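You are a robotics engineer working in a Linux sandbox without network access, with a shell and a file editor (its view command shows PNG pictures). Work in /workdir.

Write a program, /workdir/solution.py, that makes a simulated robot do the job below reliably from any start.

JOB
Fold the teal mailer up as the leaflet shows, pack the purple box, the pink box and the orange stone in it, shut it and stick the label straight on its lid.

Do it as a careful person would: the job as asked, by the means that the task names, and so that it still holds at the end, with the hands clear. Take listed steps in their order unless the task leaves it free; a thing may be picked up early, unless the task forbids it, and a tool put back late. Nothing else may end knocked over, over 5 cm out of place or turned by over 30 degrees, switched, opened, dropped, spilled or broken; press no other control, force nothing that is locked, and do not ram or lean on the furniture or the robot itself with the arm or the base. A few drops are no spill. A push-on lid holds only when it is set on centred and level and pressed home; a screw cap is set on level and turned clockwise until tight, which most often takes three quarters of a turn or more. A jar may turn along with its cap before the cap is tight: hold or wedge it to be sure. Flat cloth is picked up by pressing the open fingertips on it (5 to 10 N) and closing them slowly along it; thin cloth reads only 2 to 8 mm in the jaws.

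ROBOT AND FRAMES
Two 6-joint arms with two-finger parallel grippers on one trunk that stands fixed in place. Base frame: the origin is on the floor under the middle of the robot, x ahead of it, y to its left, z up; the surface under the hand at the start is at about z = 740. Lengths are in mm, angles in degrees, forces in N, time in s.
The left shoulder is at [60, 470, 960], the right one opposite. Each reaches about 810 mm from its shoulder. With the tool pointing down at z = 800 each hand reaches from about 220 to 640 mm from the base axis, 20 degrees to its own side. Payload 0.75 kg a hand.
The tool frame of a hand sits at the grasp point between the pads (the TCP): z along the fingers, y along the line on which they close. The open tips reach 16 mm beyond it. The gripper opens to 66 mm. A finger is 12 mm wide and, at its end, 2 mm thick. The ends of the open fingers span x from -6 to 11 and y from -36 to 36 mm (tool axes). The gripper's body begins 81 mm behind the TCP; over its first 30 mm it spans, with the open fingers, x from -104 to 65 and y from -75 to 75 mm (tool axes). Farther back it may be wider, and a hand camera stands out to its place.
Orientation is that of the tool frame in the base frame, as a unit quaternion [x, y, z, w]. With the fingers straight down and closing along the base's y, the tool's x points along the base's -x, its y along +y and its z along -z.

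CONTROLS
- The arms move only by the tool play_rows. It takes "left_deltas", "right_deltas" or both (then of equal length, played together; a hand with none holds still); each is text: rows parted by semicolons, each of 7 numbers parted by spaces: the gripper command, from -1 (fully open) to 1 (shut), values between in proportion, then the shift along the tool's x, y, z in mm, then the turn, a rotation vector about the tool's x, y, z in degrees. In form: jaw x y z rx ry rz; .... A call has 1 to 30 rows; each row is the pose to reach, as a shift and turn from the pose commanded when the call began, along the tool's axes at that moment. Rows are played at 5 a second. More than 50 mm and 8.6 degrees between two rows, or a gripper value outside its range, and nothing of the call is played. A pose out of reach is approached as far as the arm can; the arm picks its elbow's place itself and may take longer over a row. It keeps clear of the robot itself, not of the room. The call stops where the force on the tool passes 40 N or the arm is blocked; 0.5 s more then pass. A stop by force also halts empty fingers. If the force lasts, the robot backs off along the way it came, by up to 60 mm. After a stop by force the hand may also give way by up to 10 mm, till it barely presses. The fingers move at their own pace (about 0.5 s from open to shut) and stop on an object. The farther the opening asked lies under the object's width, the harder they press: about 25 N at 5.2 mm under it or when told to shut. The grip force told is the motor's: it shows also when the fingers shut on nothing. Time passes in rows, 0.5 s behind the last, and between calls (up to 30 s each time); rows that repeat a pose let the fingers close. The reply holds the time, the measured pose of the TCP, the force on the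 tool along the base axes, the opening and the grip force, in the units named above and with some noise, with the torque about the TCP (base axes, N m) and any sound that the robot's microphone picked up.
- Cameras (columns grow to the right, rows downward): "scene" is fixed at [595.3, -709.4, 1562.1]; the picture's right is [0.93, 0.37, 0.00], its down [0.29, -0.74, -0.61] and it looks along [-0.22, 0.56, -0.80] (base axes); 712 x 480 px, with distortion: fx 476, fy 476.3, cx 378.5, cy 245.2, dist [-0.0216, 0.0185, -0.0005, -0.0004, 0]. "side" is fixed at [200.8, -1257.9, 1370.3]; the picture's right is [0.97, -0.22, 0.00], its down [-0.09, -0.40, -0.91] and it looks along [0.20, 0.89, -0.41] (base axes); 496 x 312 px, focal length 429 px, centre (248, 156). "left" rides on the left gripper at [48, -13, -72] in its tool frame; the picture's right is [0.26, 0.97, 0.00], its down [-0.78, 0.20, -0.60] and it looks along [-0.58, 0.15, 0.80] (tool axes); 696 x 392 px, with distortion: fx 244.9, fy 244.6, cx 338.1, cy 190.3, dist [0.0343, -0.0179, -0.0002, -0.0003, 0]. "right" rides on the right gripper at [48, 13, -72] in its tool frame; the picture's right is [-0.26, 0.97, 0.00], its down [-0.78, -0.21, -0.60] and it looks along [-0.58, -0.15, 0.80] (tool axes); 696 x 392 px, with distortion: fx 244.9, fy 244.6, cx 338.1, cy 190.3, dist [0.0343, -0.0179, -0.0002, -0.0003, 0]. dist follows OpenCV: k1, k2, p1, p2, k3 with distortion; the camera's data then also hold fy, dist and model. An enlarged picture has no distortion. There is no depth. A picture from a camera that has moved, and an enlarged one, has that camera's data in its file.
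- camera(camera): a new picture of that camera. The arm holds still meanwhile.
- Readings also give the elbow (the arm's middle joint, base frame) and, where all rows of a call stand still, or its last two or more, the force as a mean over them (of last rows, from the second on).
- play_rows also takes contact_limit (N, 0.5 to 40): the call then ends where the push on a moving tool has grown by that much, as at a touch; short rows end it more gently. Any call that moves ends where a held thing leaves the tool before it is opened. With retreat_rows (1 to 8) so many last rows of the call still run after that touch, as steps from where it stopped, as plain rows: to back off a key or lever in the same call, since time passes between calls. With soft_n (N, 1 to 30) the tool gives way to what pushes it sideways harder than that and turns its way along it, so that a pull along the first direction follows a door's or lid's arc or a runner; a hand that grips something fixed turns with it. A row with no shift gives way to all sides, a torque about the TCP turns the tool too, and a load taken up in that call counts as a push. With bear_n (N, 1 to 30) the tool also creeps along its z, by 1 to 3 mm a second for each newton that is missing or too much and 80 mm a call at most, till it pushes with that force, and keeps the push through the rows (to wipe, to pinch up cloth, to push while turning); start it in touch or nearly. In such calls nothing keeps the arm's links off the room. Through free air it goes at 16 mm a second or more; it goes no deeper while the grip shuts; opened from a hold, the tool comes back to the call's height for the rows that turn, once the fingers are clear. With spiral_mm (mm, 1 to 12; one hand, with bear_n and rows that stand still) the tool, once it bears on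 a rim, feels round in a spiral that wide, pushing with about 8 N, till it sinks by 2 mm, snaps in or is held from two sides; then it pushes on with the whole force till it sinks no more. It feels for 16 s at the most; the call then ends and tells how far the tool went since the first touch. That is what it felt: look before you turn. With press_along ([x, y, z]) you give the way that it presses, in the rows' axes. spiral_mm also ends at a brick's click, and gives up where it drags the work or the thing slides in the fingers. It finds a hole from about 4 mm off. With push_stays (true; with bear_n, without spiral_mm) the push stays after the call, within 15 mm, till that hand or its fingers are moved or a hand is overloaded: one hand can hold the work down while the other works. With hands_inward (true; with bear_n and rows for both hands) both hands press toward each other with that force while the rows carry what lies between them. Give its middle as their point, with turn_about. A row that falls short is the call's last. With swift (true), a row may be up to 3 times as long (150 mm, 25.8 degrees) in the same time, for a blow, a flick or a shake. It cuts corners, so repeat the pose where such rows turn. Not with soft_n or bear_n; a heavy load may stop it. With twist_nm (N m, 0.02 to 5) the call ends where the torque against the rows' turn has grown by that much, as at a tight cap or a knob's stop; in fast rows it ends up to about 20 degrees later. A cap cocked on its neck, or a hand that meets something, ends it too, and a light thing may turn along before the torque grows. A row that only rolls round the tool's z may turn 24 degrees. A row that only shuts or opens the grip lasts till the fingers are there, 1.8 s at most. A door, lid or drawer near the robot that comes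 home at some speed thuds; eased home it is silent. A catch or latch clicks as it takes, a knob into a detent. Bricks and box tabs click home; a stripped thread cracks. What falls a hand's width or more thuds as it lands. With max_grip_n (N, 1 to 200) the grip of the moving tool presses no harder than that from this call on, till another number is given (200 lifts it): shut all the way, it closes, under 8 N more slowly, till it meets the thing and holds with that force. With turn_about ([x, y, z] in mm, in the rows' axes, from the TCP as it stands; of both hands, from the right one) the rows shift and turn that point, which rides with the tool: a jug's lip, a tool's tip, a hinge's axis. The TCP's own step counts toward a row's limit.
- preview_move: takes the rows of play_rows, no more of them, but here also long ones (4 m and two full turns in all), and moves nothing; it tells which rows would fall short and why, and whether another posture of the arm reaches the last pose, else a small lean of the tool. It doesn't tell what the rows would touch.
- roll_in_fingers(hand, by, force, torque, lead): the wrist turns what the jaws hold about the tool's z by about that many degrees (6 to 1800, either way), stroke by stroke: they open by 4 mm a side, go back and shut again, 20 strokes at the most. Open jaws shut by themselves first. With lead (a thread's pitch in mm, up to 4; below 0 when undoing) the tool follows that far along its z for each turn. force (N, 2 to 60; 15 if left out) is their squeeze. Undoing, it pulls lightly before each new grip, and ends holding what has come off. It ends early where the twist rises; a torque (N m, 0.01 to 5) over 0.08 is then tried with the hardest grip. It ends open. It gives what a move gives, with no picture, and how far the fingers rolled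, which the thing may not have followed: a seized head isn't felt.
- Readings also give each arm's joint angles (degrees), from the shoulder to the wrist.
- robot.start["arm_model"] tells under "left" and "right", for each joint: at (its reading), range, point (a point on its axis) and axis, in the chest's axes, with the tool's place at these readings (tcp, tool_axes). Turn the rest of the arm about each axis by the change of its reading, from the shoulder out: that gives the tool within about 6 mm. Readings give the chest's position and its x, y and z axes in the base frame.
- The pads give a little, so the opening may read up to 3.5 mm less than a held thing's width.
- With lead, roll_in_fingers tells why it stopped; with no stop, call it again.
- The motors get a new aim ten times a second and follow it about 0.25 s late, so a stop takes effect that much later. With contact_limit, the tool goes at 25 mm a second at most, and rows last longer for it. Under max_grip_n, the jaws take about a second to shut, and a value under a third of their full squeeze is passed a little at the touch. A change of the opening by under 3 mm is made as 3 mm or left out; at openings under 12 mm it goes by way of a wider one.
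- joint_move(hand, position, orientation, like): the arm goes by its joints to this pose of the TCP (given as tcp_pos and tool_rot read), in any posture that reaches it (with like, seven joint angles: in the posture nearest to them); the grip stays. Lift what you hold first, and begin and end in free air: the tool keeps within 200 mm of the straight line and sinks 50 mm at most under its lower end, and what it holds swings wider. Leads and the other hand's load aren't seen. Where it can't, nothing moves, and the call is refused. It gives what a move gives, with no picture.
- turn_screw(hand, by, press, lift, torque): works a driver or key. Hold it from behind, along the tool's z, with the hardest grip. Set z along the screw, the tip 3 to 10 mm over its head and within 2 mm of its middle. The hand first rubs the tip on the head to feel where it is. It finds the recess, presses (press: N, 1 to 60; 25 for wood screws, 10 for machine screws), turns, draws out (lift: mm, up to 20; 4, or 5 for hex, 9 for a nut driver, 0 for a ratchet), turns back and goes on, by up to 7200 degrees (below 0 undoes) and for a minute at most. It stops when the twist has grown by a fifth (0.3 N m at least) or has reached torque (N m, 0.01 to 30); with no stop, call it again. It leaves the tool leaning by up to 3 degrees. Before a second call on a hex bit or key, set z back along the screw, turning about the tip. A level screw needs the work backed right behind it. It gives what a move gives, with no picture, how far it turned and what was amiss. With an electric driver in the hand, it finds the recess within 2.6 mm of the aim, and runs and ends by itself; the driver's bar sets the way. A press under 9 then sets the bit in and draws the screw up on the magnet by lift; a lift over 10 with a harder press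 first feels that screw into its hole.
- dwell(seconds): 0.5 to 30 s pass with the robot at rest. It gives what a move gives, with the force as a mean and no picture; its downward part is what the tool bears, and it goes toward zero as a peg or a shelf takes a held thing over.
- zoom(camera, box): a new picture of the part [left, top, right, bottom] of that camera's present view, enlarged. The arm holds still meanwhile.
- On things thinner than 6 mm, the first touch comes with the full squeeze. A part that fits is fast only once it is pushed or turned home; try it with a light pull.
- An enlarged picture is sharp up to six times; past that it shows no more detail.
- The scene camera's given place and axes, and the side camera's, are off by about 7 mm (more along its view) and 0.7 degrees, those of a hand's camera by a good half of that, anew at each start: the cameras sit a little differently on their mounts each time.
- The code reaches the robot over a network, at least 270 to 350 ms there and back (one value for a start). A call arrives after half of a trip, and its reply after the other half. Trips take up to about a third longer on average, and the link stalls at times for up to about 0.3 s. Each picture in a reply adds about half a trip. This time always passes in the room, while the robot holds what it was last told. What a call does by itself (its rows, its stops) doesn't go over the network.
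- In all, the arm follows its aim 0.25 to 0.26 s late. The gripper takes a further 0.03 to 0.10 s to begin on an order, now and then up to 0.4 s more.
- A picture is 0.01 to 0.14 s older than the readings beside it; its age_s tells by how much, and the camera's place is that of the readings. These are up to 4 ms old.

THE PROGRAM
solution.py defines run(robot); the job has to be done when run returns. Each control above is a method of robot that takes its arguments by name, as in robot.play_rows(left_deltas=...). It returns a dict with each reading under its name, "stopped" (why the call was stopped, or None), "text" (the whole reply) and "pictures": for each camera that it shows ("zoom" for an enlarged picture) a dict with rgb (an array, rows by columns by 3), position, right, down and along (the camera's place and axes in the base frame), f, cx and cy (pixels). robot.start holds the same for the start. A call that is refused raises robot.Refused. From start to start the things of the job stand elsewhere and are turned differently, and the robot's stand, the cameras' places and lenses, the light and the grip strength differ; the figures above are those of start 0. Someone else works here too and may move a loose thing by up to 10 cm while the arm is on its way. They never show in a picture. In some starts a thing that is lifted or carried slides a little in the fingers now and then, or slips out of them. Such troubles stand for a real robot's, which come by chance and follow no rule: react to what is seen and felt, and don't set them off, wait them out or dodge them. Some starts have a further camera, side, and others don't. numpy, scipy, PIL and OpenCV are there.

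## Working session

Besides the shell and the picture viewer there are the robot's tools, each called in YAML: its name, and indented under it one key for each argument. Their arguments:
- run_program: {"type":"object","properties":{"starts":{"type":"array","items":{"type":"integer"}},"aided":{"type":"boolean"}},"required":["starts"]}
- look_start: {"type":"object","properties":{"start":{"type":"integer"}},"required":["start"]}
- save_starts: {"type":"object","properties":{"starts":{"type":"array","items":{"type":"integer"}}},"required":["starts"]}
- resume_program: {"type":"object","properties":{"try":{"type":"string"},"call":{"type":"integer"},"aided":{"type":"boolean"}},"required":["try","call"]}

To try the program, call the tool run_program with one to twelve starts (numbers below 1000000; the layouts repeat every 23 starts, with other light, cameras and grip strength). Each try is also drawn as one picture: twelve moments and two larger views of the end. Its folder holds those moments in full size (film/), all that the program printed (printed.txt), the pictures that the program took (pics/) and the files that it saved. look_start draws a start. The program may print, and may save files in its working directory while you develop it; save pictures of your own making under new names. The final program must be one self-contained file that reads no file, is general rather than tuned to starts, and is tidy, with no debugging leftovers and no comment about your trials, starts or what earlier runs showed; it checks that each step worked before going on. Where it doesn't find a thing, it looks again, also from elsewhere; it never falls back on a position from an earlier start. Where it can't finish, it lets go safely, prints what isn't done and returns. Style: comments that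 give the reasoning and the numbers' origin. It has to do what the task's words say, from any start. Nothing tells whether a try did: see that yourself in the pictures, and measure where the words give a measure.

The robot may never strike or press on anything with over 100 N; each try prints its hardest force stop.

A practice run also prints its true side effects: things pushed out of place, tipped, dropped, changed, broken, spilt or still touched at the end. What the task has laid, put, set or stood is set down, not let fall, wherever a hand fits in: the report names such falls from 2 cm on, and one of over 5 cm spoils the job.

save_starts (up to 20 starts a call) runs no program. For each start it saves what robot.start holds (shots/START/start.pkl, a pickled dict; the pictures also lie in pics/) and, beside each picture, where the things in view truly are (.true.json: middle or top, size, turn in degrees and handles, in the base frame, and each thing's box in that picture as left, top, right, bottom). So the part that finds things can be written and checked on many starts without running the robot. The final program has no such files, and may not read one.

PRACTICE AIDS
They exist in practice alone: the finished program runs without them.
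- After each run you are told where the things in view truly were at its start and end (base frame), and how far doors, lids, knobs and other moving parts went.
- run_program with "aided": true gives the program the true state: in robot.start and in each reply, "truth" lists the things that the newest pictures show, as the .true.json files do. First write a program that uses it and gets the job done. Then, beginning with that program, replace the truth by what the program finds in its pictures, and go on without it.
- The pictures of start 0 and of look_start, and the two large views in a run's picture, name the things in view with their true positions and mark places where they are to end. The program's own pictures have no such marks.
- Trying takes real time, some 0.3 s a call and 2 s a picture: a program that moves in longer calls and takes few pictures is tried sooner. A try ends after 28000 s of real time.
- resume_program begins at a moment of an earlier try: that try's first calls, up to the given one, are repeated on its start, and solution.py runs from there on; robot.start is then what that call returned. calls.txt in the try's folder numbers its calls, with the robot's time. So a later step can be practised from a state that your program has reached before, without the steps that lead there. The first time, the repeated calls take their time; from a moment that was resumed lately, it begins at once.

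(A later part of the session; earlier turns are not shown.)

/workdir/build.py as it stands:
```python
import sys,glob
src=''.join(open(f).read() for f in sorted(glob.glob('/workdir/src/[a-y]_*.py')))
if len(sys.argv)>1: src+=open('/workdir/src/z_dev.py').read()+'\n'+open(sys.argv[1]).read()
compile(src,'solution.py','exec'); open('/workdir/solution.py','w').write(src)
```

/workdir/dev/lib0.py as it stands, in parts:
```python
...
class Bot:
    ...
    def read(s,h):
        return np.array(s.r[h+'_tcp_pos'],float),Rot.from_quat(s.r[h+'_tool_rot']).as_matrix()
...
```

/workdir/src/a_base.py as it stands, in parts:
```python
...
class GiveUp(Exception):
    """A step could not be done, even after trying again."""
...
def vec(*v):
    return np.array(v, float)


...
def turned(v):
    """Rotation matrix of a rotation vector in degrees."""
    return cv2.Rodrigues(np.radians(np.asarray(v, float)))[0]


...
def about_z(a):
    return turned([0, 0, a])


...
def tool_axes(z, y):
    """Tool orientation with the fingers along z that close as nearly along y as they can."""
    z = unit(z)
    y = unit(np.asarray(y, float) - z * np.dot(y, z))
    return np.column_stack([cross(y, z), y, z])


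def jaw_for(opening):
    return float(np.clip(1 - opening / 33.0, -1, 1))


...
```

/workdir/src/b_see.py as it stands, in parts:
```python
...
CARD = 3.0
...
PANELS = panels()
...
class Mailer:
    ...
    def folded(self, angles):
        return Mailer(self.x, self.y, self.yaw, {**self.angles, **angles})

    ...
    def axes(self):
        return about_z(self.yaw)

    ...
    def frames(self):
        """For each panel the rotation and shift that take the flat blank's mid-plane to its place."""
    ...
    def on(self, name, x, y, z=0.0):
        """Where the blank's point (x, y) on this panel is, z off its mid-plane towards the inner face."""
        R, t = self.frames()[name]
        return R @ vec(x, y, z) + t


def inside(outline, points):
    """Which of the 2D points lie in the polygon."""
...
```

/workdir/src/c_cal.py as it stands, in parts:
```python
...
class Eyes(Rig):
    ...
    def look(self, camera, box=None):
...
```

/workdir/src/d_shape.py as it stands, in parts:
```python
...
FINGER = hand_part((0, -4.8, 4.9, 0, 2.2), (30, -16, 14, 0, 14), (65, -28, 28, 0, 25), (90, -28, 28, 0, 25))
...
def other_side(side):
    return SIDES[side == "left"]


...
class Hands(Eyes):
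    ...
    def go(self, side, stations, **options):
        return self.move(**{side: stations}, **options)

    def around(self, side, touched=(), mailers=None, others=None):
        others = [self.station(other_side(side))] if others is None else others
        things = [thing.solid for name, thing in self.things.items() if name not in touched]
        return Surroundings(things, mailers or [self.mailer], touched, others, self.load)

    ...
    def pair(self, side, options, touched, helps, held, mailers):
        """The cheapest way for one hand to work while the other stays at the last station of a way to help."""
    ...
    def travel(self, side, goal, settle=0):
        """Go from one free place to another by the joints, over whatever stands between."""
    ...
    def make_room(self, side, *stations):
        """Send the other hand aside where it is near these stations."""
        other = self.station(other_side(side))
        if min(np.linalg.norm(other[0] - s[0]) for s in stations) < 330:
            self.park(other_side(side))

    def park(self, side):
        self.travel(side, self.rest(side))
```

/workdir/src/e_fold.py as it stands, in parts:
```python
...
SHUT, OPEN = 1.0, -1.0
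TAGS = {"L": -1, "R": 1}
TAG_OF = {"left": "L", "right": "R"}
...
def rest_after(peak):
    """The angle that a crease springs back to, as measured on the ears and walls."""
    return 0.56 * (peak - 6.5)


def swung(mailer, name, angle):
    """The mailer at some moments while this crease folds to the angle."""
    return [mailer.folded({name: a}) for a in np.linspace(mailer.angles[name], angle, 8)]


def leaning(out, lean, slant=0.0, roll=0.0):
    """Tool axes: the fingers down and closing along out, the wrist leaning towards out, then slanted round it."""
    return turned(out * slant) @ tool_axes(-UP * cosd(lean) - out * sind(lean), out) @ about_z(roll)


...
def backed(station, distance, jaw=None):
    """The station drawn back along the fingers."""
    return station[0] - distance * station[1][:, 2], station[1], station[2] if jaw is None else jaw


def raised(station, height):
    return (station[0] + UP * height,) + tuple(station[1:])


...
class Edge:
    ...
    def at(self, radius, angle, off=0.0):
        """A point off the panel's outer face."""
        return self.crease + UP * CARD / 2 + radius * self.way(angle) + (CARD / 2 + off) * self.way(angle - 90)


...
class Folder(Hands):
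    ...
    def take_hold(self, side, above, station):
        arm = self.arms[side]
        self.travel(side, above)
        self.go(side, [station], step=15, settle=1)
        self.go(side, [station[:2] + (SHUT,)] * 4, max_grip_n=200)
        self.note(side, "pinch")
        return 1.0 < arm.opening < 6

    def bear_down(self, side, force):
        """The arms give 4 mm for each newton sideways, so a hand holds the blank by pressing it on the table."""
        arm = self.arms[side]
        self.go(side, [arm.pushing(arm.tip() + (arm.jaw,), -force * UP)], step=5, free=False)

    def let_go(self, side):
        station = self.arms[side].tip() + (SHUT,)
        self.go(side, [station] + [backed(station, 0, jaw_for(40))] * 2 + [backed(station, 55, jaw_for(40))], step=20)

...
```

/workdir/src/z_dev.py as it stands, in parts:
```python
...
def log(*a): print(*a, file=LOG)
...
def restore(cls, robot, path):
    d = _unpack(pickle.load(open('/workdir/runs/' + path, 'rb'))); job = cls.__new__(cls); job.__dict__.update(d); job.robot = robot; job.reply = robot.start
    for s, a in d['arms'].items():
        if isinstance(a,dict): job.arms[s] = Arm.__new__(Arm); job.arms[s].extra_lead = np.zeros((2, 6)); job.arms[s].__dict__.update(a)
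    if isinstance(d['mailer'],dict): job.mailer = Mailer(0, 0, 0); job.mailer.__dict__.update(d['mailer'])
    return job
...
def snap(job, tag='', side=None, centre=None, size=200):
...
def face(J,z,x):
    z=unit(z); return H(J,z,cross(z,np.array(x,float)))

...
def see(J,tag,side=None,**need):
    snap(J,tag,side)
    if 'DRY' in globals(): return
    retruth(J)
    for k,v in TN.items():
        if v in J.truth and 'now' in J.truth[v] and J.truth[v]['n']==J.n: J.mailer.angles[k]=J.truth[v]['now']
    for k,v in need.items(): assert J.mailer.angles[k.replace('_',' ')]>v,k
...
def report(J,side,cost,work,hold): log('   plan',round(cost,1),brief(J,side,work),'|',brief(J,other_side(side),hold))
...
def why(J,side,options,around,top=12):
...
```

resume_program:
  try: "062_start22"
  call: 252
  aided: true

```text
start 22: the program ran to its end; ended at 757 s after 56 calls; force stops 0; side effects: none; picture: runs/063_start22/film.png
truly, at the start (base frame, mm): teal mailer middle [352.0, -22.0, 741.0], turned -92.0 degrees; purple box middle [481.0, 242.0, 748.0], turned -166.0 degrees; teal mailer inside top [356.0, -22.0, 743.0], turned -92.0 degrees; pink box middle [259.0, -388.0, 748.0], turned -93.0 degrees; orange stone middle [404.0, -512.0, 749.0], turned -100.0 degrees; label middle [342.0, -363.0, 815.0], turned -90.0 degrees; label feeder middle [379.0, -364.0, 777.0], turned -90.0 degrees; teal mailer right inner wall middle [347.0, -209.0, 741.0], turned to 0.0 degrees (shut 90.0, open 0.0); teal mailer front wall middle [271.0, -20.0, 741.0], turned to -0.0 degrees (shut 90.0, open 0.0); teal mailer right wall top middle [348.0, -177.0, 741.0], turned to 0.0 degrees (shut 90.0, open 0.0); teal mailer left front ear middle [275.0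, 93.0, 741.0], turned to -0.0 degrees (shut 90.0, open 0.0); teal mailer left outer wall middle [355.0, 100.0, 741.0], turned to -0.0 degrees (shut 90.0, open 0.0); teal mailer right outer wall middle [349.0, -145.0, 741.0], turned to -0.0 degrees (shut 90.0, open 0.0); teal mailer left wall top middle [356.0, 133.0, 741.0], turned to 0.0 degrees (shut 90.0, open 0.0); teal mailer right front ear middle [269.0, -133.0, 741.0], turned to -0.0 degrees (shut 90.0, open 0.0); teal mailer back wall middle [434.0, -24.0, 741.0], turned to -0.0 degrees (shut 90.0, open 0.0)
truly, at the end (base frame, mm): teal mailer middle [424.0, 0.0, 741.0], turned -85.0 degrees; purple box middle [431.0, -9.0, 768.0], turned 97.0 degrees; teal mailer inside top [428.0, 0.0, 743.0], turned -85.0 degrees; pink box middle [430.0, -36.0, 751.0], turned 4.0 degrees; orange stone middle [418.0, 29.0, 752.0], turned 99.0 degrees; label middle [342.0, -363.0, 815.0], turned -90.0 degrees; label feeder middle [379.0, -364.0, 777.0], turned -90.0 degrees; teal mailer left lid wing middle [467.0, 108.0, 851.0], turned to 0.2 degrees (shut 90.0, open 0.0); teal mailer right lid wing middle [486.0, -98.0, 851.0], turned to 0.6 degrees (shut 90.0, open 0.0); teal mailer left wall top middle [416.0, 90.0, 799.0], turned to 93.1 degrees (shut 90.0, open 0.0); teal mailer right wall top middle [432.0, -90.0, 799.0], turned to 93.8 degrees (shut 90.0, open 0.0); teal mailer right front ear middle [403.0, -92.0, 769.0], turned to 89.5 degrees (shut 90.0, open 0.0); teal mailer left front ear middle [386.0, 87.0, 769.0], turned to 89.4 degrees (shut 90.0, open 0.0); teal mailer left outer wall middle [415.0, 93.0, 771.0], turned to 89.5 degrees (shut 90.0, open 0.0); teal mailer right outer wall middle [433.0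, -93.0, 771.0], turned to 89.5 degrees (shut 90.0, open 0.0); mailer leaflet middle [668.0, -341.0, 873.0], turned -94.0 degrees
truly, parts that move: teal mailer right inner wall turns from 90 (shut) to 0 (open) degrees: 0 at the start, 0 to 109 on the way, 85.5 at the end; teal mailer front wall turns from 90 (shut) to 0 (open) degrees: -0 at the start, -0 to 89.6 on the way, 89.6 at the end; teal mailer right wall top turns from 90 (shut) to 0 (open) degrees: 0 at the start, 0 to 98.3 on the way, 93.8 at the end; teal mailer left front ear turns from 90 (shut) to 0 (open) degrees: -0 at the start, -0 to 93.4 on the way, 89.4 at the end; teal mailer left outer wall turns from 90 (shut) to 0 (open) degrees: -0 at the start, -0 to 90.4 on the way, 89.5 at the end; teal mailer right outer wall turns from 90 (shut) to 0 (open) degrees: -0 at the start, -0 to 90.4 on the way, 89.5 at the end; teal mailer left wall top turns from 90 (shut) to 0 (open) degrees: 0 at the start, 0 to 94.3 on the way, 93.1 at the end; teal mailer right front ear turns from 90 (shut) to 0 (open) degrees: -0 at the start, -0 to 90 on the way, 89.5 at the end
```

```bash
cd /workdir && W=220 ./L 4 400
```

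```text
/workdir/runs/063_start22
orange stone right r room 28 at [-28.   5.  19.] z [0.0, 0.41, -0.91] x [0.0, 0.9, 0.4]
258 grip A [531.8 -80.7   5.4] B [481.6 -66.4   5.3] aimz 6.4 F [ 0.6 -0.9  4.8] o 52.2 19.5 other 2
259 grip T: [423.0, -1.0, 741.0] -84.0 0 {}
260 lifted A [531.8 -79.6  76.7] B [481.5 -65.4  76.8] aimz 76.4 F [ 0.3  0.4 -5.4] o 52.2 19.4 other 2
261 lifted T: [423.0, -1.0, 741.0] -84.0 0 {}
265 over A [-53.3  -4.8  39. ] B [-0.9 -5.1 39.1] aimz 42.1 F [-8.3  5.5 -3.9] o 52.4 16.1 other 1
266 over T: [424.0, 0.0, 741.0] -85.0 0 {'front': 90, 'back': 89}
267 down A [-56.7   1.6  18.1] B [-4.3  2.  18.1] aimz 15.1 F [-0.7 -1.7  2.3] o 52.4 16.0 other 1
271 packed T: [424.0, 0.0, 741.0] -85.0 0 {}
orange stone [-29.4  -3.4  12. ] 184.0 0
shove [  9.9 189.7   0. ]
275 shoved T: [424.0, 0.0, 741.0] -85.0 0 {}
{'name': 'pink box', 'centre': [296.0, -206.0, 748.0], 'size': [78.0, 40.0, 16.0], 'yaw': -106.0, 'tilt': 0, 'foot_top_z': [740.0, 756.0], 'n': 275}
pink box right r room 50 at [37.  5. 18.] z [0.0, 0.24, -0.97] x [-0.0, 1.0, 0.2]
280 grip A [ 188.1 -165.8    4.2] B [ 201.8 -129.3    4.3] aimz 5.5 F [-0.8 -0.4  6.6] o 39.0 8.8 other 1
281 grip T: [424.0, 0.0, 741.0] -85.0 0 {}
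282 lifted A [ 187.3 -164.2   74.6] B [ 201.  -127.7   74.7] aimz 75.5 F [-0.1 -0.4 -4.2] o 39.0 8.0 other 2
283 lifted T: [424.0, 0.0, 741.0] -85.0 0 {}
286 over A [55.6 -0.9 43.2] B [16.6 -1.1 43.3] aimz 42.0 F [ 3.7 -3.5  1.1] o 39.0 7.6 other 1
287 over T: [424.0, 0.0, 741.0] -85.0 0 {}
288 down A [57.4  2.8 16.4] B [18.4  2.9 16.4] aimz 14.5 F [ 1.1 -1.3  1.9] o 39.0 8.1 other 1
292 packed T: [424.0, 0.0, 741.0] -85.0 0 {}
pink box [36.5  3.8 11. ] 89.0 0
purple box left l room 33 at [ 3.  4. 32.] z [0.0, 0.37, -0.93] x [-1.0, 0.0, -0.0]
296 grip A [-257.    84.4    6.7] B [-229.4   89.7    2.4] aimz 7.4 F [1.1 0.4 3.4] o 28.4 8.1 other 1
297 grip T: [424.0, 0.0, 741.0] -85.0 0 {}
298 lifted A [-254.1   87.7   79.9] B [-226.5   93.1   75.9] aimz 77.4 F [ 0.2 -0.3 -2.2] o 28.4 8.4 other 1
299 lifted T: [424.0, 0.0, 741.0] -85.0 0 {}
302 over A [  3.6 -18.3  50.4] B [ 3.5  7.3 60.8] aimz 54.8 F [-7.3 -3.7  0.6] o 27.6 8.4 other 1
303 over T: [424.0, 0.0, 741.0] -85.0 0 {}
304 down A [ 3.7 17.  36.7] B [ 3.6 -8.6 26.4] aimz 27.7 F [-1.8 -0.3  4.3] o 27.6 8.3 other 1
308 packed T: [424.0, 0.0, 741.0] -85.0 0 {}
purple box [ 9.6  6.2 28. ] 182.0 1
CHECKPOINT packed call 308
```

View /workdir/m.png

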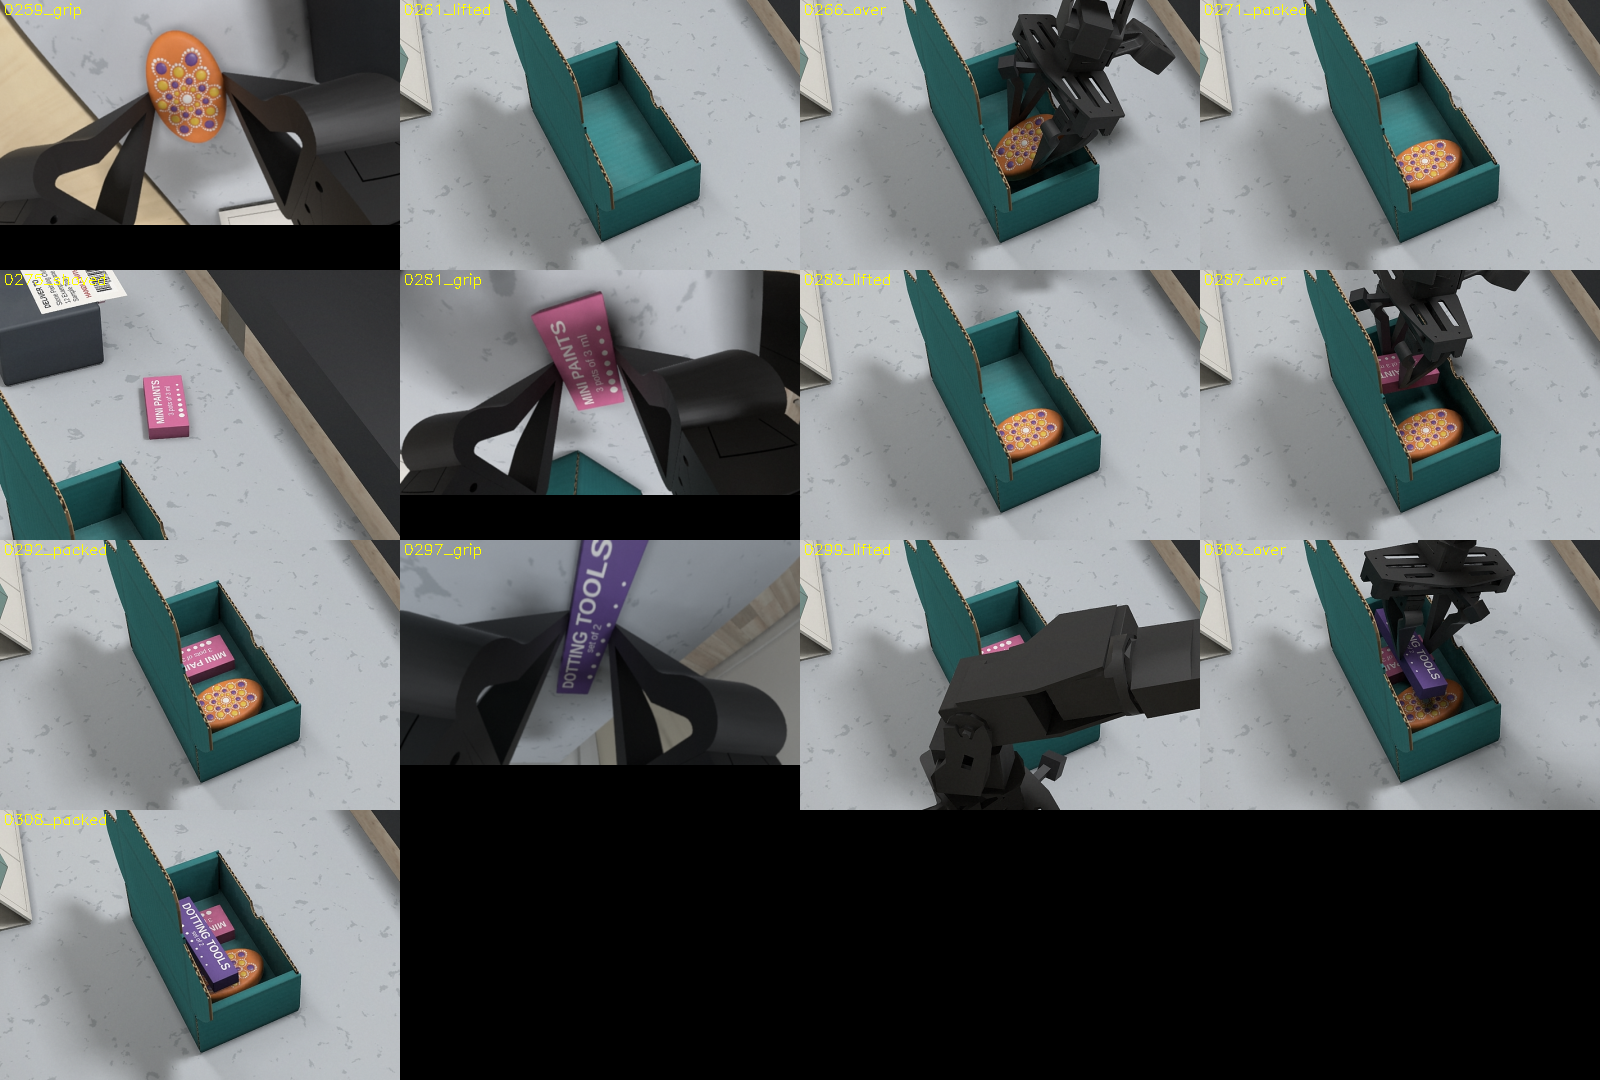

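View /workdir/runs/063_start22/leaf.png

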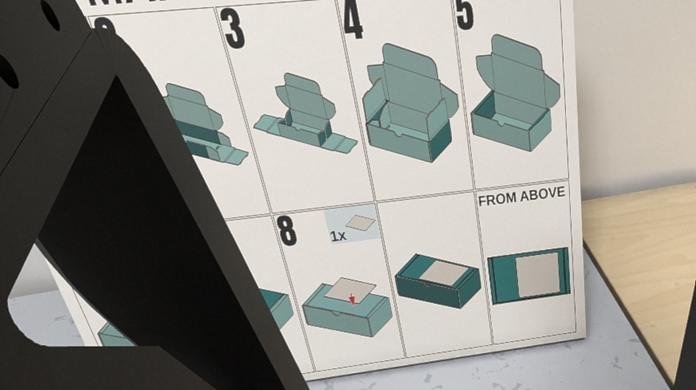

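```bash
cd /workdir && cat > src/g_lid.py <<'E'


# ---------------------------------------------------------------- the lid

def touching(mailer, name, spot, R, jaw=SHUT):
    """The station at which the fingers, with their tips over this spot, just touch the panel's outer face."""
    Q, t = mailer.frames()[name]
    finger = FINGER.points + (0, 16.5 * (1 - jaw), 0)
    local = np.vstack([finger, finger * (1, -1, 1)]) @ R.T @ Q + (*spot, 0)
    depth = local[inside(PANELS[name][3], local[:, :2]), 2].max()
    return t + Q @ vec(*spot, -CARD / 2 - depth), R, jaw


class Closer(Packer):
    def lid_ways(self, mailer, tag):
        """Ways to take the upright lid from above, just under the flap's crease."""
        Q = mailer.frames()["lid"][0]
        for x, slant, roll in itertools.product((20, 45), (0, 15, 30), (0, 180)):
            R = turned(Q[:, 2] * slant * -TAGS[tag]) @ tool_axes(-Q[:, 1], Q[:, 2]) @ about_z(roll)
            station = (mailer.on("lid", TAGS[tag] * x, 200), R, jaw_for(40))
            yield slant / 8 + x / 10, [backed(station, 85), station]

    def wing_ways(self, mailer, tag, peak):
        s, name = TAGS[tag], "wing " + tag
        for lean, slant, roll in itertools.product((25, 35), (15, 30), range(0, 360, 45)):
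            arc = []
            for a in np.linspace(-20, peak, 16):
                R = leaning(-mailer.axes[:, 1], np.interp(a, [0, 90], [8, lean]), s * slant, roll)
                arc.append(touching(mailer.folded({name: a}), name, (s * 120, 176), R))
            yield 0, [raised(arc[0], 50)] + arc

    def fold_wing(self, side, peak):
        tag, holder = TAG_OF[side], other_side(side)
        name = "wing " + tag
        cost, work, hold = self.pair(side, self.wing_ways(self.mailer, tag, peak), [name], list(self.lid_ways(self.mailer, TAG_OF[holder])),
                                     ("lid", "flap"), swung(self.mailer, name, peak))
        if work is None:
            why(self, side, self.wing_ways(self.mailer, tag, peak), self.around(side, [name], others=[]))
            why(self, holder, self.lid_ways(self.mailer, TAG_OF[holder]), self.around(holder, ("lid", "flap"), others=[]))
            raise GiveUp(f"the hands have no room to fold the {name}")
        self.report(side, cost, work, hold)
        above, *arc = work
        self.make_room(side, above)
        self.travel(side, above)
        self.take_hold(holder, *hold)
        self.bear_down(holder, 4)
        self.go(side, arc[:1], step=15)
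        self.note(side, "start", True)
        self.go(side, arc[1:9], step=10, free=False)
        self.note(side, "mid", True)
        self.go(side, arc[9:], step=10, free=False)
        self.note(side, "peak", True)
        rest = rest_after(peak)
        back = arc[:int(len(arc) * (rest + 5) / (peak + 20)) - 1:-1]
        self.go(side, back + [backed(back[-1], 50)], step=15)
        self.mailer = self.mailer.folded({name: rest})
        self.let_go(holder, 85)
        self.note(side, "free", True)
E
python3 - <<'E'
p='/workdir/src/e_fold.py'; s=open(p).read()
s=s.replace("def let_go(self, side):","def let_go(self, side, distance=55):").replace("[backed(station, 55, jaw_for(40))], step=20","[backed(station, distance, jaw_for(40))], step=20")
open(p,'w').write(s)
E
cat >> src/z_dev.py <<'E'
def noted(J,hand=()):
    def note(side,t,pic=False):
        Folder.note(J,side,t)
        if pic: snap(J,t,side if t in hand else None,centre=J.mailer.at(0,20,70))
    J.note=note
_save=save
def save(J,name):
    n=J.__dict__.pop('note',None); _save(J,name)
    if n: J.note=n
E
cat > x.py <<'E'
def run(robot):
    J=restore(Closer,robot,'063_start22/ck_packed.pkl'); J.loud=1; noted(J)
    v=J.look('right',[310,225,400,276]); cv2.imwrite('leaf.png',v.rgb[::-1,::-1,::-1])
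    J.fold_wing('right',167); see(J,'wing'); save(J,'wing1')
    J.fold_wing('left',167); J.park('left'); J.park('right'); see(J,'wing'); save(J,'wings')
E
python3 build.py x.py && python3 dry.py 22 -v | cut -c1-200 | grep -v " A "
```

```text
3 c 0 room -12@0 q [ 45.  63.  12. -17. 107.  78.] z [0.23, 0.42, -0.88] x [-0.6, -0.6, -0.5] {'card': (-11, 5)}
19 c 0 room -12@0 q [ 45.  63.  12. -17. 107.  78.] z [0.21, 0.57, -0.79] x [-0.6, -0.6, -0.6] {'card': (-12, 5)}
23 c 0 room -12@0 q [  45.   63.   12.  -17.  107. -102.] z [0.21, 0.57, -0.79] x [0.6, 0.6, 0.6] {'card': (-13, 5)}
7 c 0 room -12@0 q [  45.   63.   12.  -17.  107. -102.] z [0.23, 0.42, -0.88] x [0.6, 0.6, 0.5] {'card': (-14, 5)}
1 c 0 room -14@0 q [ 45.  63.  12. -17. 107. -12.] z [0.23, 0.42, -0.88] x [0.8, -0.6, -0.1] {'card': (-15, 1)}
17 c 0 room -14@0 q [ 45.  63.  12. -17. 107. -12.] z [0.21, 0.57, -0.79] x [0.8, -0.6, -0.2] {'card': (-15, 1)}
4 c 0 room -10@0 q [ 45.  63.  12. -17. 107. 123.] z [0.23, 0.42, -0.88] x [-1.0, -0.0, -0.3] {'card': (-17, 3)}
20 c 0 room -10@0 q [ 45.  63.  12. -17. 107. 123.] z [0.21, 0.57, -0.79] x [-1.0, -0.0, -0.3] {'card': (-17, 3)}
0 c 0 room -12@0 q [ 45.  63.  12. -17. 107. -57.] z [0.23, 0.42, -0.88] x [1.0, 0.0, 0.3] {'card': (-18, 2)}
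2 c 0 room -14@0 q [ 45.  63.  12. -17. 107.  33.] z [0.23, 0.42, -0.88] x [0.1, -0.9, -0.4] {'card': (-18, 3)}
6 c 0 room -11@0 q [  45.   63.   12.  -17.  107. -147.] z [0.23, 0.42, -0.88] x [-0.1, 0.9, 0.4] {'card': (-18, 2)}
16 c 0 room -12@0 q [ 45.  63.  12. -17. 107. -57.] z [0.21, 0.57, -0.79] x [1.0, 0.0, 0.3] {'card': (-18, 2)}
4 c 6 room 63@1 q [ 40.  39.  66.  26.  54. 125.] z [0.5, 0.01, -0.87] x [0.9, -0.0, 0.5] {}
5 c 6 room 60@1 q [ 40.  39.  65.  25.  55. -54.] z [0.5, 0.01, -0.87] x [-0.9, 0.0, -0.5] {}
8 c 6 room 30@0 q [ 41.  37.  50.  11.  81. 136.] z [0.26, 0.01, -0.97] x [1.0, -0.0, 0.3] {}
9 c 6 room 26@0 q [ 41.  38.  48.  11.  82. -43.] z [0.26, 0.01, -0.97] x [-1.0, 0.0, -0.3] {}
10 c 8 room 80@1 q [ 38.  35.  73.  28.  52. 121.] z [0.5, 0.01, -0.87] x [0.9, -0.0, 0.5] {'card': (20, 1)}
11 c 8 room 77@1 q [ 39.  36.  72.  27.  53. -58.] z [0.5, 0.01, -0.87] x [-0.9, 0.0, -0.5] {'card': (20, 1)}
2 c 4 room 13@0 q [ 42.  43.  39.  10.  86. 139.] z [0.26, 0.01, -0.97] x [1.0, -0.0, 0.3] {}
3 c 4 room 9@0 q [ 43.  44.  36.  10.  87. -40.] z [0.26, 0.01, -0.97] x [-1.0, 0.0, -0.3] {}
6 c 4 room -28@0 q [ 46.  57.  12.   0. 110. 142.] z [0.0, 0.01, -1.0] x [1.0, -0.0, 0.0] {}
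7 c 4 room -32@0 q [ 46.  57.  12.   0. 110. -38.] z [0.0, 0.01, -1.0] x [-1.0, -0.0, -0.0] {}
0 c 2 room -47@0 q [ 47.  57.  12.   0. 109. 144.] z [0.0, 0.01, -1.0] x [1.0, -0.0, 0.0] {}
1 c 2 room -50@0 q [ 48.  58.  12.   0. 109. -36.] z [0.0, 0.01, -1.0] x [-1.0, -0.0, -0.0] {}
Traceback (most recent call last):
  File "/workdir/dry.py", line 28, in <module>
    try: G['run'](Fake()); print('dry run ok')
         ~~~~~~~~^^^^^^^^
  File "/workdir/solution.py", line 1728, in run
    J.fold_wing('right',167); see(J,'wing'); save(J,'wing1')
    ~~~~~~~~~~~^^^^^^^^^^^^^
  File "/workdir/solution.py", line 1554, in fold_wing
    raise GiveUp(f"the hands have no room to fold the {name}")
<run_path>.GiveUp: the hands have no room to fold the wing R
```

```bash
cd /workdir && python3 - <<'E'
p='/workdir/src/g_lid.py'; s=open(p).read()
s=s.replace("itertools.product((25, 35), (15, 30), range(0, 360, 45))","itertools.product((25, 40), (30, 45, 55), range(0, 360, 45))")
s=s.replace("np.interp(a, [0, 90], [8, lean])","np.interp(a, [0, 100], [5, lean])")
open(p,'w').write(s)
E
python3 build.py x.py && python3 dry.py 22 -v | cut -c1-200 | grep -v " A "
```

```text
4 c 0 room -43@0 q [ 48.  66.  12. -28. 117. 121.] z [0.45, 0.42, -0.78] x [-0.9, -0.0, -0.5] {'card': (-18, 3)}
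28 c 0 room -43@0 q [ 48.  66.  12. -28. 117. 121.] z [0.38, 0.64, -0.66] x [-0.9, -0.0, -0.5] {'card': (-18, 3)}
6 c 0 room -46@0 q [  48.   66.   12.  -28.  117. -149.] z [0.45, 0.42, -0.78] x [-0.2, 0.9, 0.4] {'card': (-18, 4)}
30 c 0 room -46@0 q [  48.   66.   12.  -28.  117. -149.] z [0.38, 0.64, -0.66] x [-0.3, 0.8, 0.6] {'card': (-18, 4)}
5 c 0 room -46@0 q [ 48.  66.  12. -28. 117. 166.] z [0.45, 0.42, -0.78] x [-0.8, 0.6, -0.1] {'card': (-18, 3)}
29 c 0 room -46@0 q [ 48.  66.  12. -28. 117. 166.] z [0.38, 0.64, -0.66] x [-0.8, 0.5, 0.0] {'card': (-18, 3)}
0 c 0 room -47@0 q [ 48.  66.  12. -28. 117. -59.] z [0.45, 0.42, -0.78] x [0.9, 0.0, 0.5] {'card': (-22, 3)}
24 c 0 room -47@0 q [ 48.  66.  12. -28. 117. -59.] z [0.38, 0.64, -0.66] x [0.9, 0.0, 0.5] {'card': (-25, 4)}
3 c 0 room -48@0 q [ 48.  66.  12. -28. 117.  76.] z [0.45, 0.42, -0.78] x [-0.5, -0.6, -0.6] {'card': (-18, 3)}
27 c 0 room -48@0 q [ 48.  66.  12. -28. 117.  76.] z [0.38, 0.64, -0.66] x [-0.4, -0.5, -0.7] {'card': (-18, 3)}
2 c 0 room -49@0 q [ 48.  66.  12. -28. 117.  31.] z [0.45, 0.42, -0.78] x [0.2, -0.9, -0.4] {'card': (-18, 3)}
26 c 0 room -49@0 q [ 48.  66.  12. -28. 117.  31.] z [0.38, 0.64, -0.66] x [0.3, -0.8, -0.6] {'card': (-18, 4)}
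4 c 6 room 63@1 q [ 40.  39.  66.  26.  54. 125.] z [0.5, 0.01, -0.87] x [0.9, -0.0, 0.5] {}
5 c 6 room 60@1 q [ 40.  39.  65.  25.  55. -54.] z [0.5, 0.01, -0.87] x [-0.9, 0.0, -0.5] {}
8 c 6 room 30@0 q [ 41.  37.  50.  11.  81. 136.] z [0.26, 0.01, -0.97] x [1.0, -0.0, 0.3] {}
9 c 6 room 26@0 q [ 41.  38.  48.  11.  82. -43.] z [0.26, 0.01, -0.97] x [-1.0, 0.0, -0.3] {}
10 c 8 room 80@1 q [ 38.  35.  73.  28.  52. 121.] z [0.5, 0.01, -0.87] x [0.9, -0.0, 0.5] {'card': (20, 1)}
11 c 8 room 77@1 q [ 39.  36.  72.  27.  53. -58.] z [0.5, 0.01, -0.87] x [-0.9, 0.0, -0.5] {'card': (20, 1)}
2 c 4 room 13@0 q [ 42.  43.  39.  10.  86. 139.] z [0.26, 0.01, -0.97] x [1.0, -0.0, 0.3] {}
3 c 4 room 9@0 q [ 43.  44.  36.  10.  87. -40.] z [0.26, 0.01, -0.97] x [-1.0, 0.0, -0.3] {}
6 c 4 room -28@0 q [ 46.  57.  12.   0. 110. 142.] z [0.0, 0.01, -1.0] x [1.0, -0.0, 0.0] {}
7 c 4 room -32@0 q [ 46.  57.  12.   0. 110. -38.] z [0.0, 0.01, -1.0] x [-1.0, -0.0, -0.0] {}
0 c 2 room -47@0 q [ 47.  57.  12.   0. 109. 144.] z [0.0, 0.01, -1.0] x [1.0, -0.0, 0.0] {}
1 c 2 room -50@0 q [ 48.  58.  12.   0. 109. -36.] z [0.0, 0.01, -1.0] x [-1.0, -0.0, -0.0] {}
Traceback (most recent call last):
  File "/workdir/dry.py", line 28, in <module>
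    try: G['run'](Fake()); print('dry run ok')
         ~~~~~~~~^^^^^^^^
  File "/workdir/solution.py", line 1728, in run
    J.fold_wing('right',167); see(J,'wing'); save(J,'wing1')
    ~~~~~~~~~~~^^^^^^^^^^^^^
  File "/workdir/solution.py", line 1554, in fold_wing
    raise GiveUp(f"the hands have no room to fold the {name}")
<run_path>.GiveUp: the hands have no room to fold the wing R
```

```bash
cd /workdir && sed -i 's/\[5, lean\]), s \* slant, roll)/[5, lean]), -s * slant, roll)/; s/(30, 45, 55), range/(15, 30, 45), range/' src/g_lid.py && python3 build.py x.py && python3 dry.py 22 -v | cut -c1-200 | grep -v " A "
```

```text
dry run ok
   plan 24.5 r room 41 at [113.  79. 125.] z [-0.26, 0.09, -0.96] x [-1.0, -0.0, 0.3] | l room 60 at [-20.  52. 149.] z [0.5, 0.01, -0.87] x [-0.9, 0.0, -0.5]
CHECKPOINT wing1 call 324
   plan 20.7 l room 63 at [-112.   80.  125.] z [0.26, 0.09, -0.96] x [-0.0, 1.0, 0.1] | r room 37 at [ 20.  52. 149.] z [-0.5, 0.01, -0.87] x [0.9, 0.0, -0.5]
CHECKPOINT wings call 343
```

resume_program:
  try: "063_start22"
  call: 308
  aided: true

```text
start 22: the program ran to its end; ended at 840 s after 37 calls; force stops 0; side effects: none; picture: runs/064_start22/film.png
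truly, at the start (base frame, mm): teal mailer middle [352.0, -22.0, 741.0], turned -92.0 degrees; purple box middle [481.0, 242.0, 748.0], turned -166.0 degrees; teal mailer inside top [356.0, -22.0, 743.0], turned -92.0 degrees; pink box middle [259.0, -388.0, 748.0], turned -93.0 degrees; orange stone middle [404.0, -512.0, 749.0], turned -100.0 degrees; label middle [342.0, -363.0, 815.0], turned -90.0 degrees; label feeder middle [379.0, -364.0, 777.0], turned -90.0 degrees; teal mailer right inner wall middle [347.0, -209.0, 741.0], turned to 0.0 degrees (shut 90.0, open 0.0); teal mailer front wall middle [271.0, -20.0, 741.0], turned to -0.0 degrees (shut 90.0, open 0.0); teal mailer right wall top middle [348.0, -177.0, 741.0], turned to 0.0 degrees (shut 90.0, open 0.0); teal mailer left front ear middle [275.0, 93.0, 741.0], turned to -0.0 degrees (shut 90.0, open 0.0); teal mailer left outer wall middle [355.0, 100.0, 741.0], turned to -0.0 degrees (shut 90.0, open 0.0); teal mailer right outer wall middle [349.0, -145.0, 741.0], turned to -0.0 degrees (shut 90.0, open 0.0); teal mailer left wall top middle [356.0, 133.0, 741.0], turned to 0.0 degrees (shut 90.0, open 0.0); teal mailer right front ear middle [269.0, -133.0, 741.0], turned to -0.0 degrees (shut 90.0, open 0.0); teal mailer back wall middle [434.0, -24.0, 741.0], turned to -0.0 degrees (shut 90.0, open 0.0)
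truly, at the end (base frame, mm): teal mailer middle [430.0, -2.0, 741.0], turned -85.0 degrees; purple box middle [434.0, -13.0, 768.0], turned 96.0 degrees; teal mailer inside top [434.0, -2.0, 743.0], turned -85.0 degrees; pink box middle [443.0, -32.0, 751.0], turned 7.0 degrees; orange stone middle [426.0, 30.0, 752.0], turned 99.0 degrees; label middle [342.0, -363.0, 815.0], turned -90.0 degrees; label feeder middle [379.0, -364.0, 777.0], turned -90.0 degrees; teal mailer left lid wing middle [453.0, 85.0, 850.0], turned to 82.1 degrees (shut 90.0, open 0.0); teal mailer right lid wing middle [491.0, -100.0, 851.0], turned to -1.1 degrees (shut 90.0, open 0.0); teal mailer left wall top middle [422.0, 88.0, 799.0], turned to 93.1 degrees (shut 90.0, open 0.0); teal mailer right wall top middle [438.0, -92.0, 799.0], turned to 93.7 degrees (shut 90.0, open 0.0); teal mailer right front ear middle [409.0, -95.0, 769.0], turned to 89.5 degrees (shut 90.0, open 0.0); teal mailer left outer wall middle [421.0, 91.0, 771.0], turned to 89.5 degrees (shut 90.0, open 0.0); teal mailer right outer wall middle [439.0, -95.0, 771.0], turned to 89.5 degrees (shut 90.0, open 0.0); mailer leaflet middle [668.0, -341.0, 873.0], turned -94.0 degrees; teal mailer left inner wall middle [422.0, 84.0, 771.0], turned to 86.2 degrees (shut 90.0, open 0.0)
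truly, parts that move: teal mailer right inner wall turns from 90 (shut) to 0 (open) degrees: 0 at the start, 0 to 85.5 on the way, 85.5 at the end; teal mailer front wall turns from 90 (shut) to 0 (open) degrees: -0 at the start, -0 to 89.4 on the way, 89.4 at the end; teal mailer right wall top turns from 90 (shut) to 0 (open) degrees: 0 at the start, 0 to 93.8 on the way, 93.7 at the end; teal mailer left front ear turns from 90 (shut) to 0 (open) degrees: -0 at the start, -0 to -0 on the way, -0 at the end; teal mailer left outer wall turns from 90 (shut) to 0 (open) degrees: -0 at the start, -0 to 89.5 on the way, 89.5 at the end; teal mailer right outer wall turns from 90 (shut) to 0 (open) degrees: -0 at the start, -0 to 89.5 on the way, 89.5 at the end; teal mailer left wall top turns from 90 (shut) to 0 (open) degrees: 0 at the start, 0 to 93.1 on the way, 93.1 at the end; teal mailer right front ear turns from 90 (shut) to 0 (open) degrees: -0 at the start, -0 to 89.5 on the way, 89.5 at the end
```

```bash
cd /workdir && W=220 ./L 4 400
```

```text
/workdir/runs/064_start22
   plan 24.5 r room 41 at [113.  79. 125.] z [-0.26, 0.09, -0.96] x [-1.0, -0.0, 0.3] | l room 60 at [-20.  52. 149.] z [0.5, 0.01, -0.87] x [-0.9, 0.0, -0.5]
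314 pinch A [-19.7  53.8 148. ] B [-19.7  52.  148. ] aimz 148.9 F [-1.2 -0.6  1. ] o 1.8 28.5 other 5
316 start A [108.1  78.8 140.2] B [108.1  78.8 140.2] aimz 125.1 F [0.2 1.  1.5] o 0.0 20.0 other 10
317 start T: [424.0, 1.0, 741.0] -84.0 0 {}
318 mid A [ 90.2  14.5 138.1] B [ 90.2  14.5 138.1] aimz 124.6 F [-4.4  4.5 -0.2] o 0.0 20.1 other 11
319 mid T: [424.0, 1.0, 741.0] -84.0 0 {}
320 peak A [ 39.   36.3 138.6] B [ 39.   36.3 138.6] aimz 124.8 F [ 4.7 -4.   0.8] o 0.0 19.7 other 10
321 peak T: [424.0, 1.0, 741.0] -84.0 0 {}
323 free A [104.3  -3.7 180.7] B [104.3  -3.7 180.7] aimz 169.7 F [-3.6  4.5 -1.4] o 0.0 20.3 other 8
324 free T: [424.0, 2.0, 741.0] -84.0 0 {}
325 wing T: [424.0, 2.0, 741.0] -84.0 0 {}
CHECKPOINT wing1 call 325
   plan 20.8 l room 64 at [-112.   80.  125.] z [0.26, 0.09, -0.96] x [-0.0, 1.0, 0.1] | r room 34 at [ 20.  52. 149.] z [-0.5, 0.01, -0.87] x [0.9, 0.0, -0.5]
331 pinch A [ 14.   51.  163.5] B [ 14.   49.  163.4] aimz 148.9 F [ 3.5 -4.   0.9] o 2.0 29.0 other 2
333 start A [-113.6   79.   122.7] B [-113.6   79.   122.7] aimz 125.2 F [0.9 0.7 2.5] o 0.0 22.5 other 10
334 start T: [424.0, 1.0, 743.0] -85.0 1 {}
335 mid A [-95.7  16.1 121.7] B [-95.7  16.1 121.7] aimz 124.5 F [-0.7 -0.1  1.2] o 0.0 22.7 other 7
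336 mid T: [423.0, -5.0, 744.0] -82.0 1 {'Llid wing': 80, 'lid': 2}
337 peak A [-44.6  33.1 121.4] B [-44.6  33.1 121.4] aimz 124.7 F [-6.3 -3.7  1.3] o 0.0 22.5 other 8
338 peak T: [429.0, -7.0, 744.0] -85.0 1 {'Llid wing': 154}
340 free A [-105.5  -14.2  162.8] B [-105.5  -14.2  162.8] aimz 165.0 F [ 4.   2.8 -0.9] o 0.0 22.8 other 3
341 free T: [430.0, -2.0, 741.0] -85.0 0 {'Llid wing': 82}
345 wing T: [430.0, -2.0, 741.0] -85.0 0 {}
CHECKPOINT wings call 345
```

View /workdir/m.png

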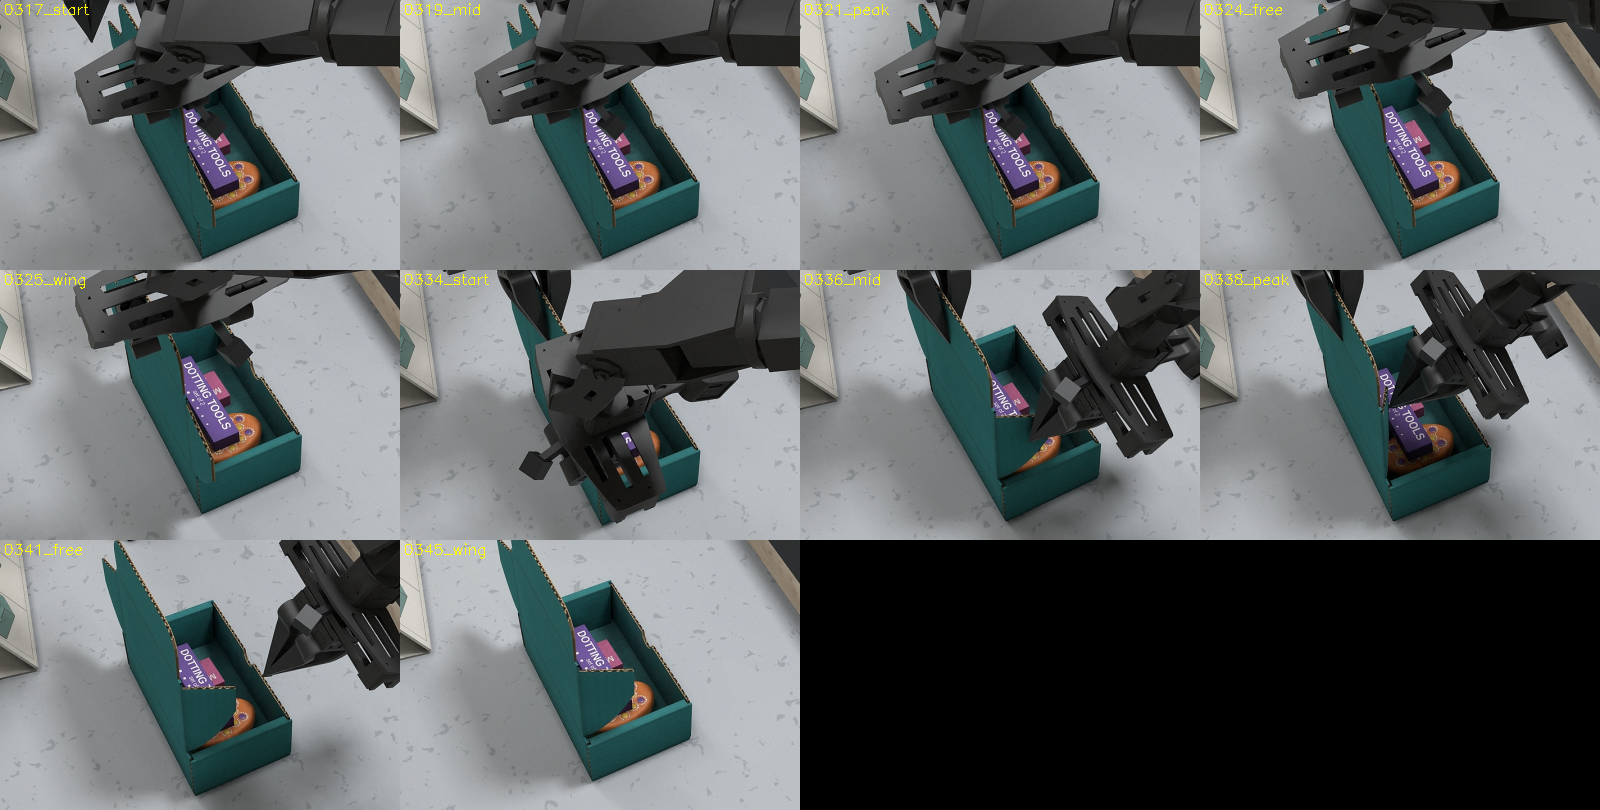

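View /workdir/runs/064_start22/leaf.png

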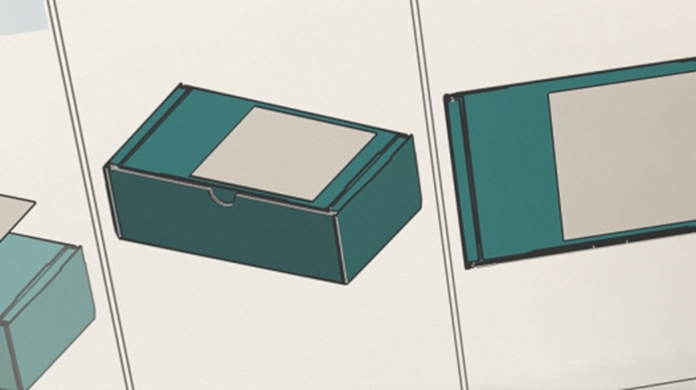

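```bash
cd /workdir && ls runs/064_start22; sed -n 300,330p runs/064_start22/calls.txt | cut -c1-260
```

```text
calls.txt
ck_wing1.pkl
ck_wings.pkl
film
film.png
leaf.png
log.txt
pics
printed.txt
s
solution.py
300 737.6 s play_rows
301 739.7 s play_rows
302 741.4 s play_rows
303 741.7 s zoom
304 744.0 s play_rows
305 746.7 s play_rows
306 753.7 s play_rows
307 755.5 s play_rows
308 755.9 s zoom
309 756.5 s zoom
310 762.4 s play_rows
311 767.1 s play_rows
312 769.2 s play_rows
313 770.3 s play_rows
314 772.2 s play_rows
315 773.7 s play_rows
316 775.4 s play_rows
317 775.8 s zoom
318 778.9 s play_rows
319 779.3 s zoom
320 781.7 s play_rows
321 782.1 s zoom
322 785.6 s play_rows
323 788.3 s play_rows
324 788.7 s zoom
325 789.4 s zoom
326 794.9 s play_rows
327 799.2 s play_rows
328 804.5 s play_rows
329 806.6 s play_rows
330 807.7 s play_rows
```

```bash
cd /workdir && cat > x2.py <<'E'
def run(robot):
    J=restore(Closer,robot,'063_start22/ck_packed.pkl'); J.loud=1; noted(J)
    a=J.arms['right']; log('start',a.command[0]-a.tcp,a.q_command-a.q,a.q_aim-a.q)
    call=J.call
    def c(name,**k):
        r=call(name,**k)
        log(J.n,name,[l for l in r['text'].split('\n') if not l.startswith(('left_','right_','chest'))],'cmd-tcp',a.command[0]-a.tcp,'q',a.q,'qc-q',a.q_command-a.q,'aim-q',a.q_aim-a.q)
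        if 'right_deltas' in k: log('    ',k['right_deltas'][-300:])
        if J.n>=311: raise SystemExit
        return r
    J.call=c
    try: J.fold_wing('right',167)
    except SystemExit: pass
E
python3 build.py x2.py && python3 dry.py 22 -v | cut -c1-300
```

```text
dry run ok
start [0.6 0.6 3.2] [ 0.  -0.3 -0.4  0.1  0.2  0.2] [-0.1 -0.3 -0.4  0.2  0.2  0.1]
   plan 24.5 r room 41 at [113.  79. 125.] z [-0.26, 0.09, -0.96] x [-1.0, -0.0, 0.3] | l room 60 at [-20.  52. 149.] z [0.5, 0.01, -0.87] x [-0.9, 0.0, -0.5]
309 play_rows [''] cmd-tcp [213.6 290.  -70.9] q [ 17.  -19.5 119.4   0.2  80.   15.8] qc-q [ 18.1  58.5 -63.8  10.9  -8.2 101.8] aim-q [ 18.   59.1 -63.1  11.   -8.1 101.7]
     .980 222.890 40.864 -13.971 3.598 68.151; 1.000 -202.404 238.665 49.428 -14.694 4.646 72.385; 1.000 -207.975 254.415 58.557 -15.363 5.788 76.612; 1.000 -212.675 270.093 68.224 -15.973 7.024 80.832; 1.000 -216.488 285.652 78.400 -16.515 8.351 85.043; 1.000 -217.088 285.156 78.492 -16.526 8.106 8
310 play_rows [''] cmd-tcp [2.1 2.4 9.4] q [ 35.   39.6  56.3  11.1  71.9 117.4] qc-q [ 0.1 -0.5 -0.7 -0.  -0.1  0.1] aim-q [0. 0. 0. 0. 0. 0.]
311 play_rows [''] cmd-tcp [2.1 2.4 9.4] q [ 35.   39.6  56.3  11.1  71.9 117.4] qc-q [ 0.1 -0.5 -0.7 -0.  -0.1  0.1] aim-q [0. 0. 0. 0. 0. 0.]
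```

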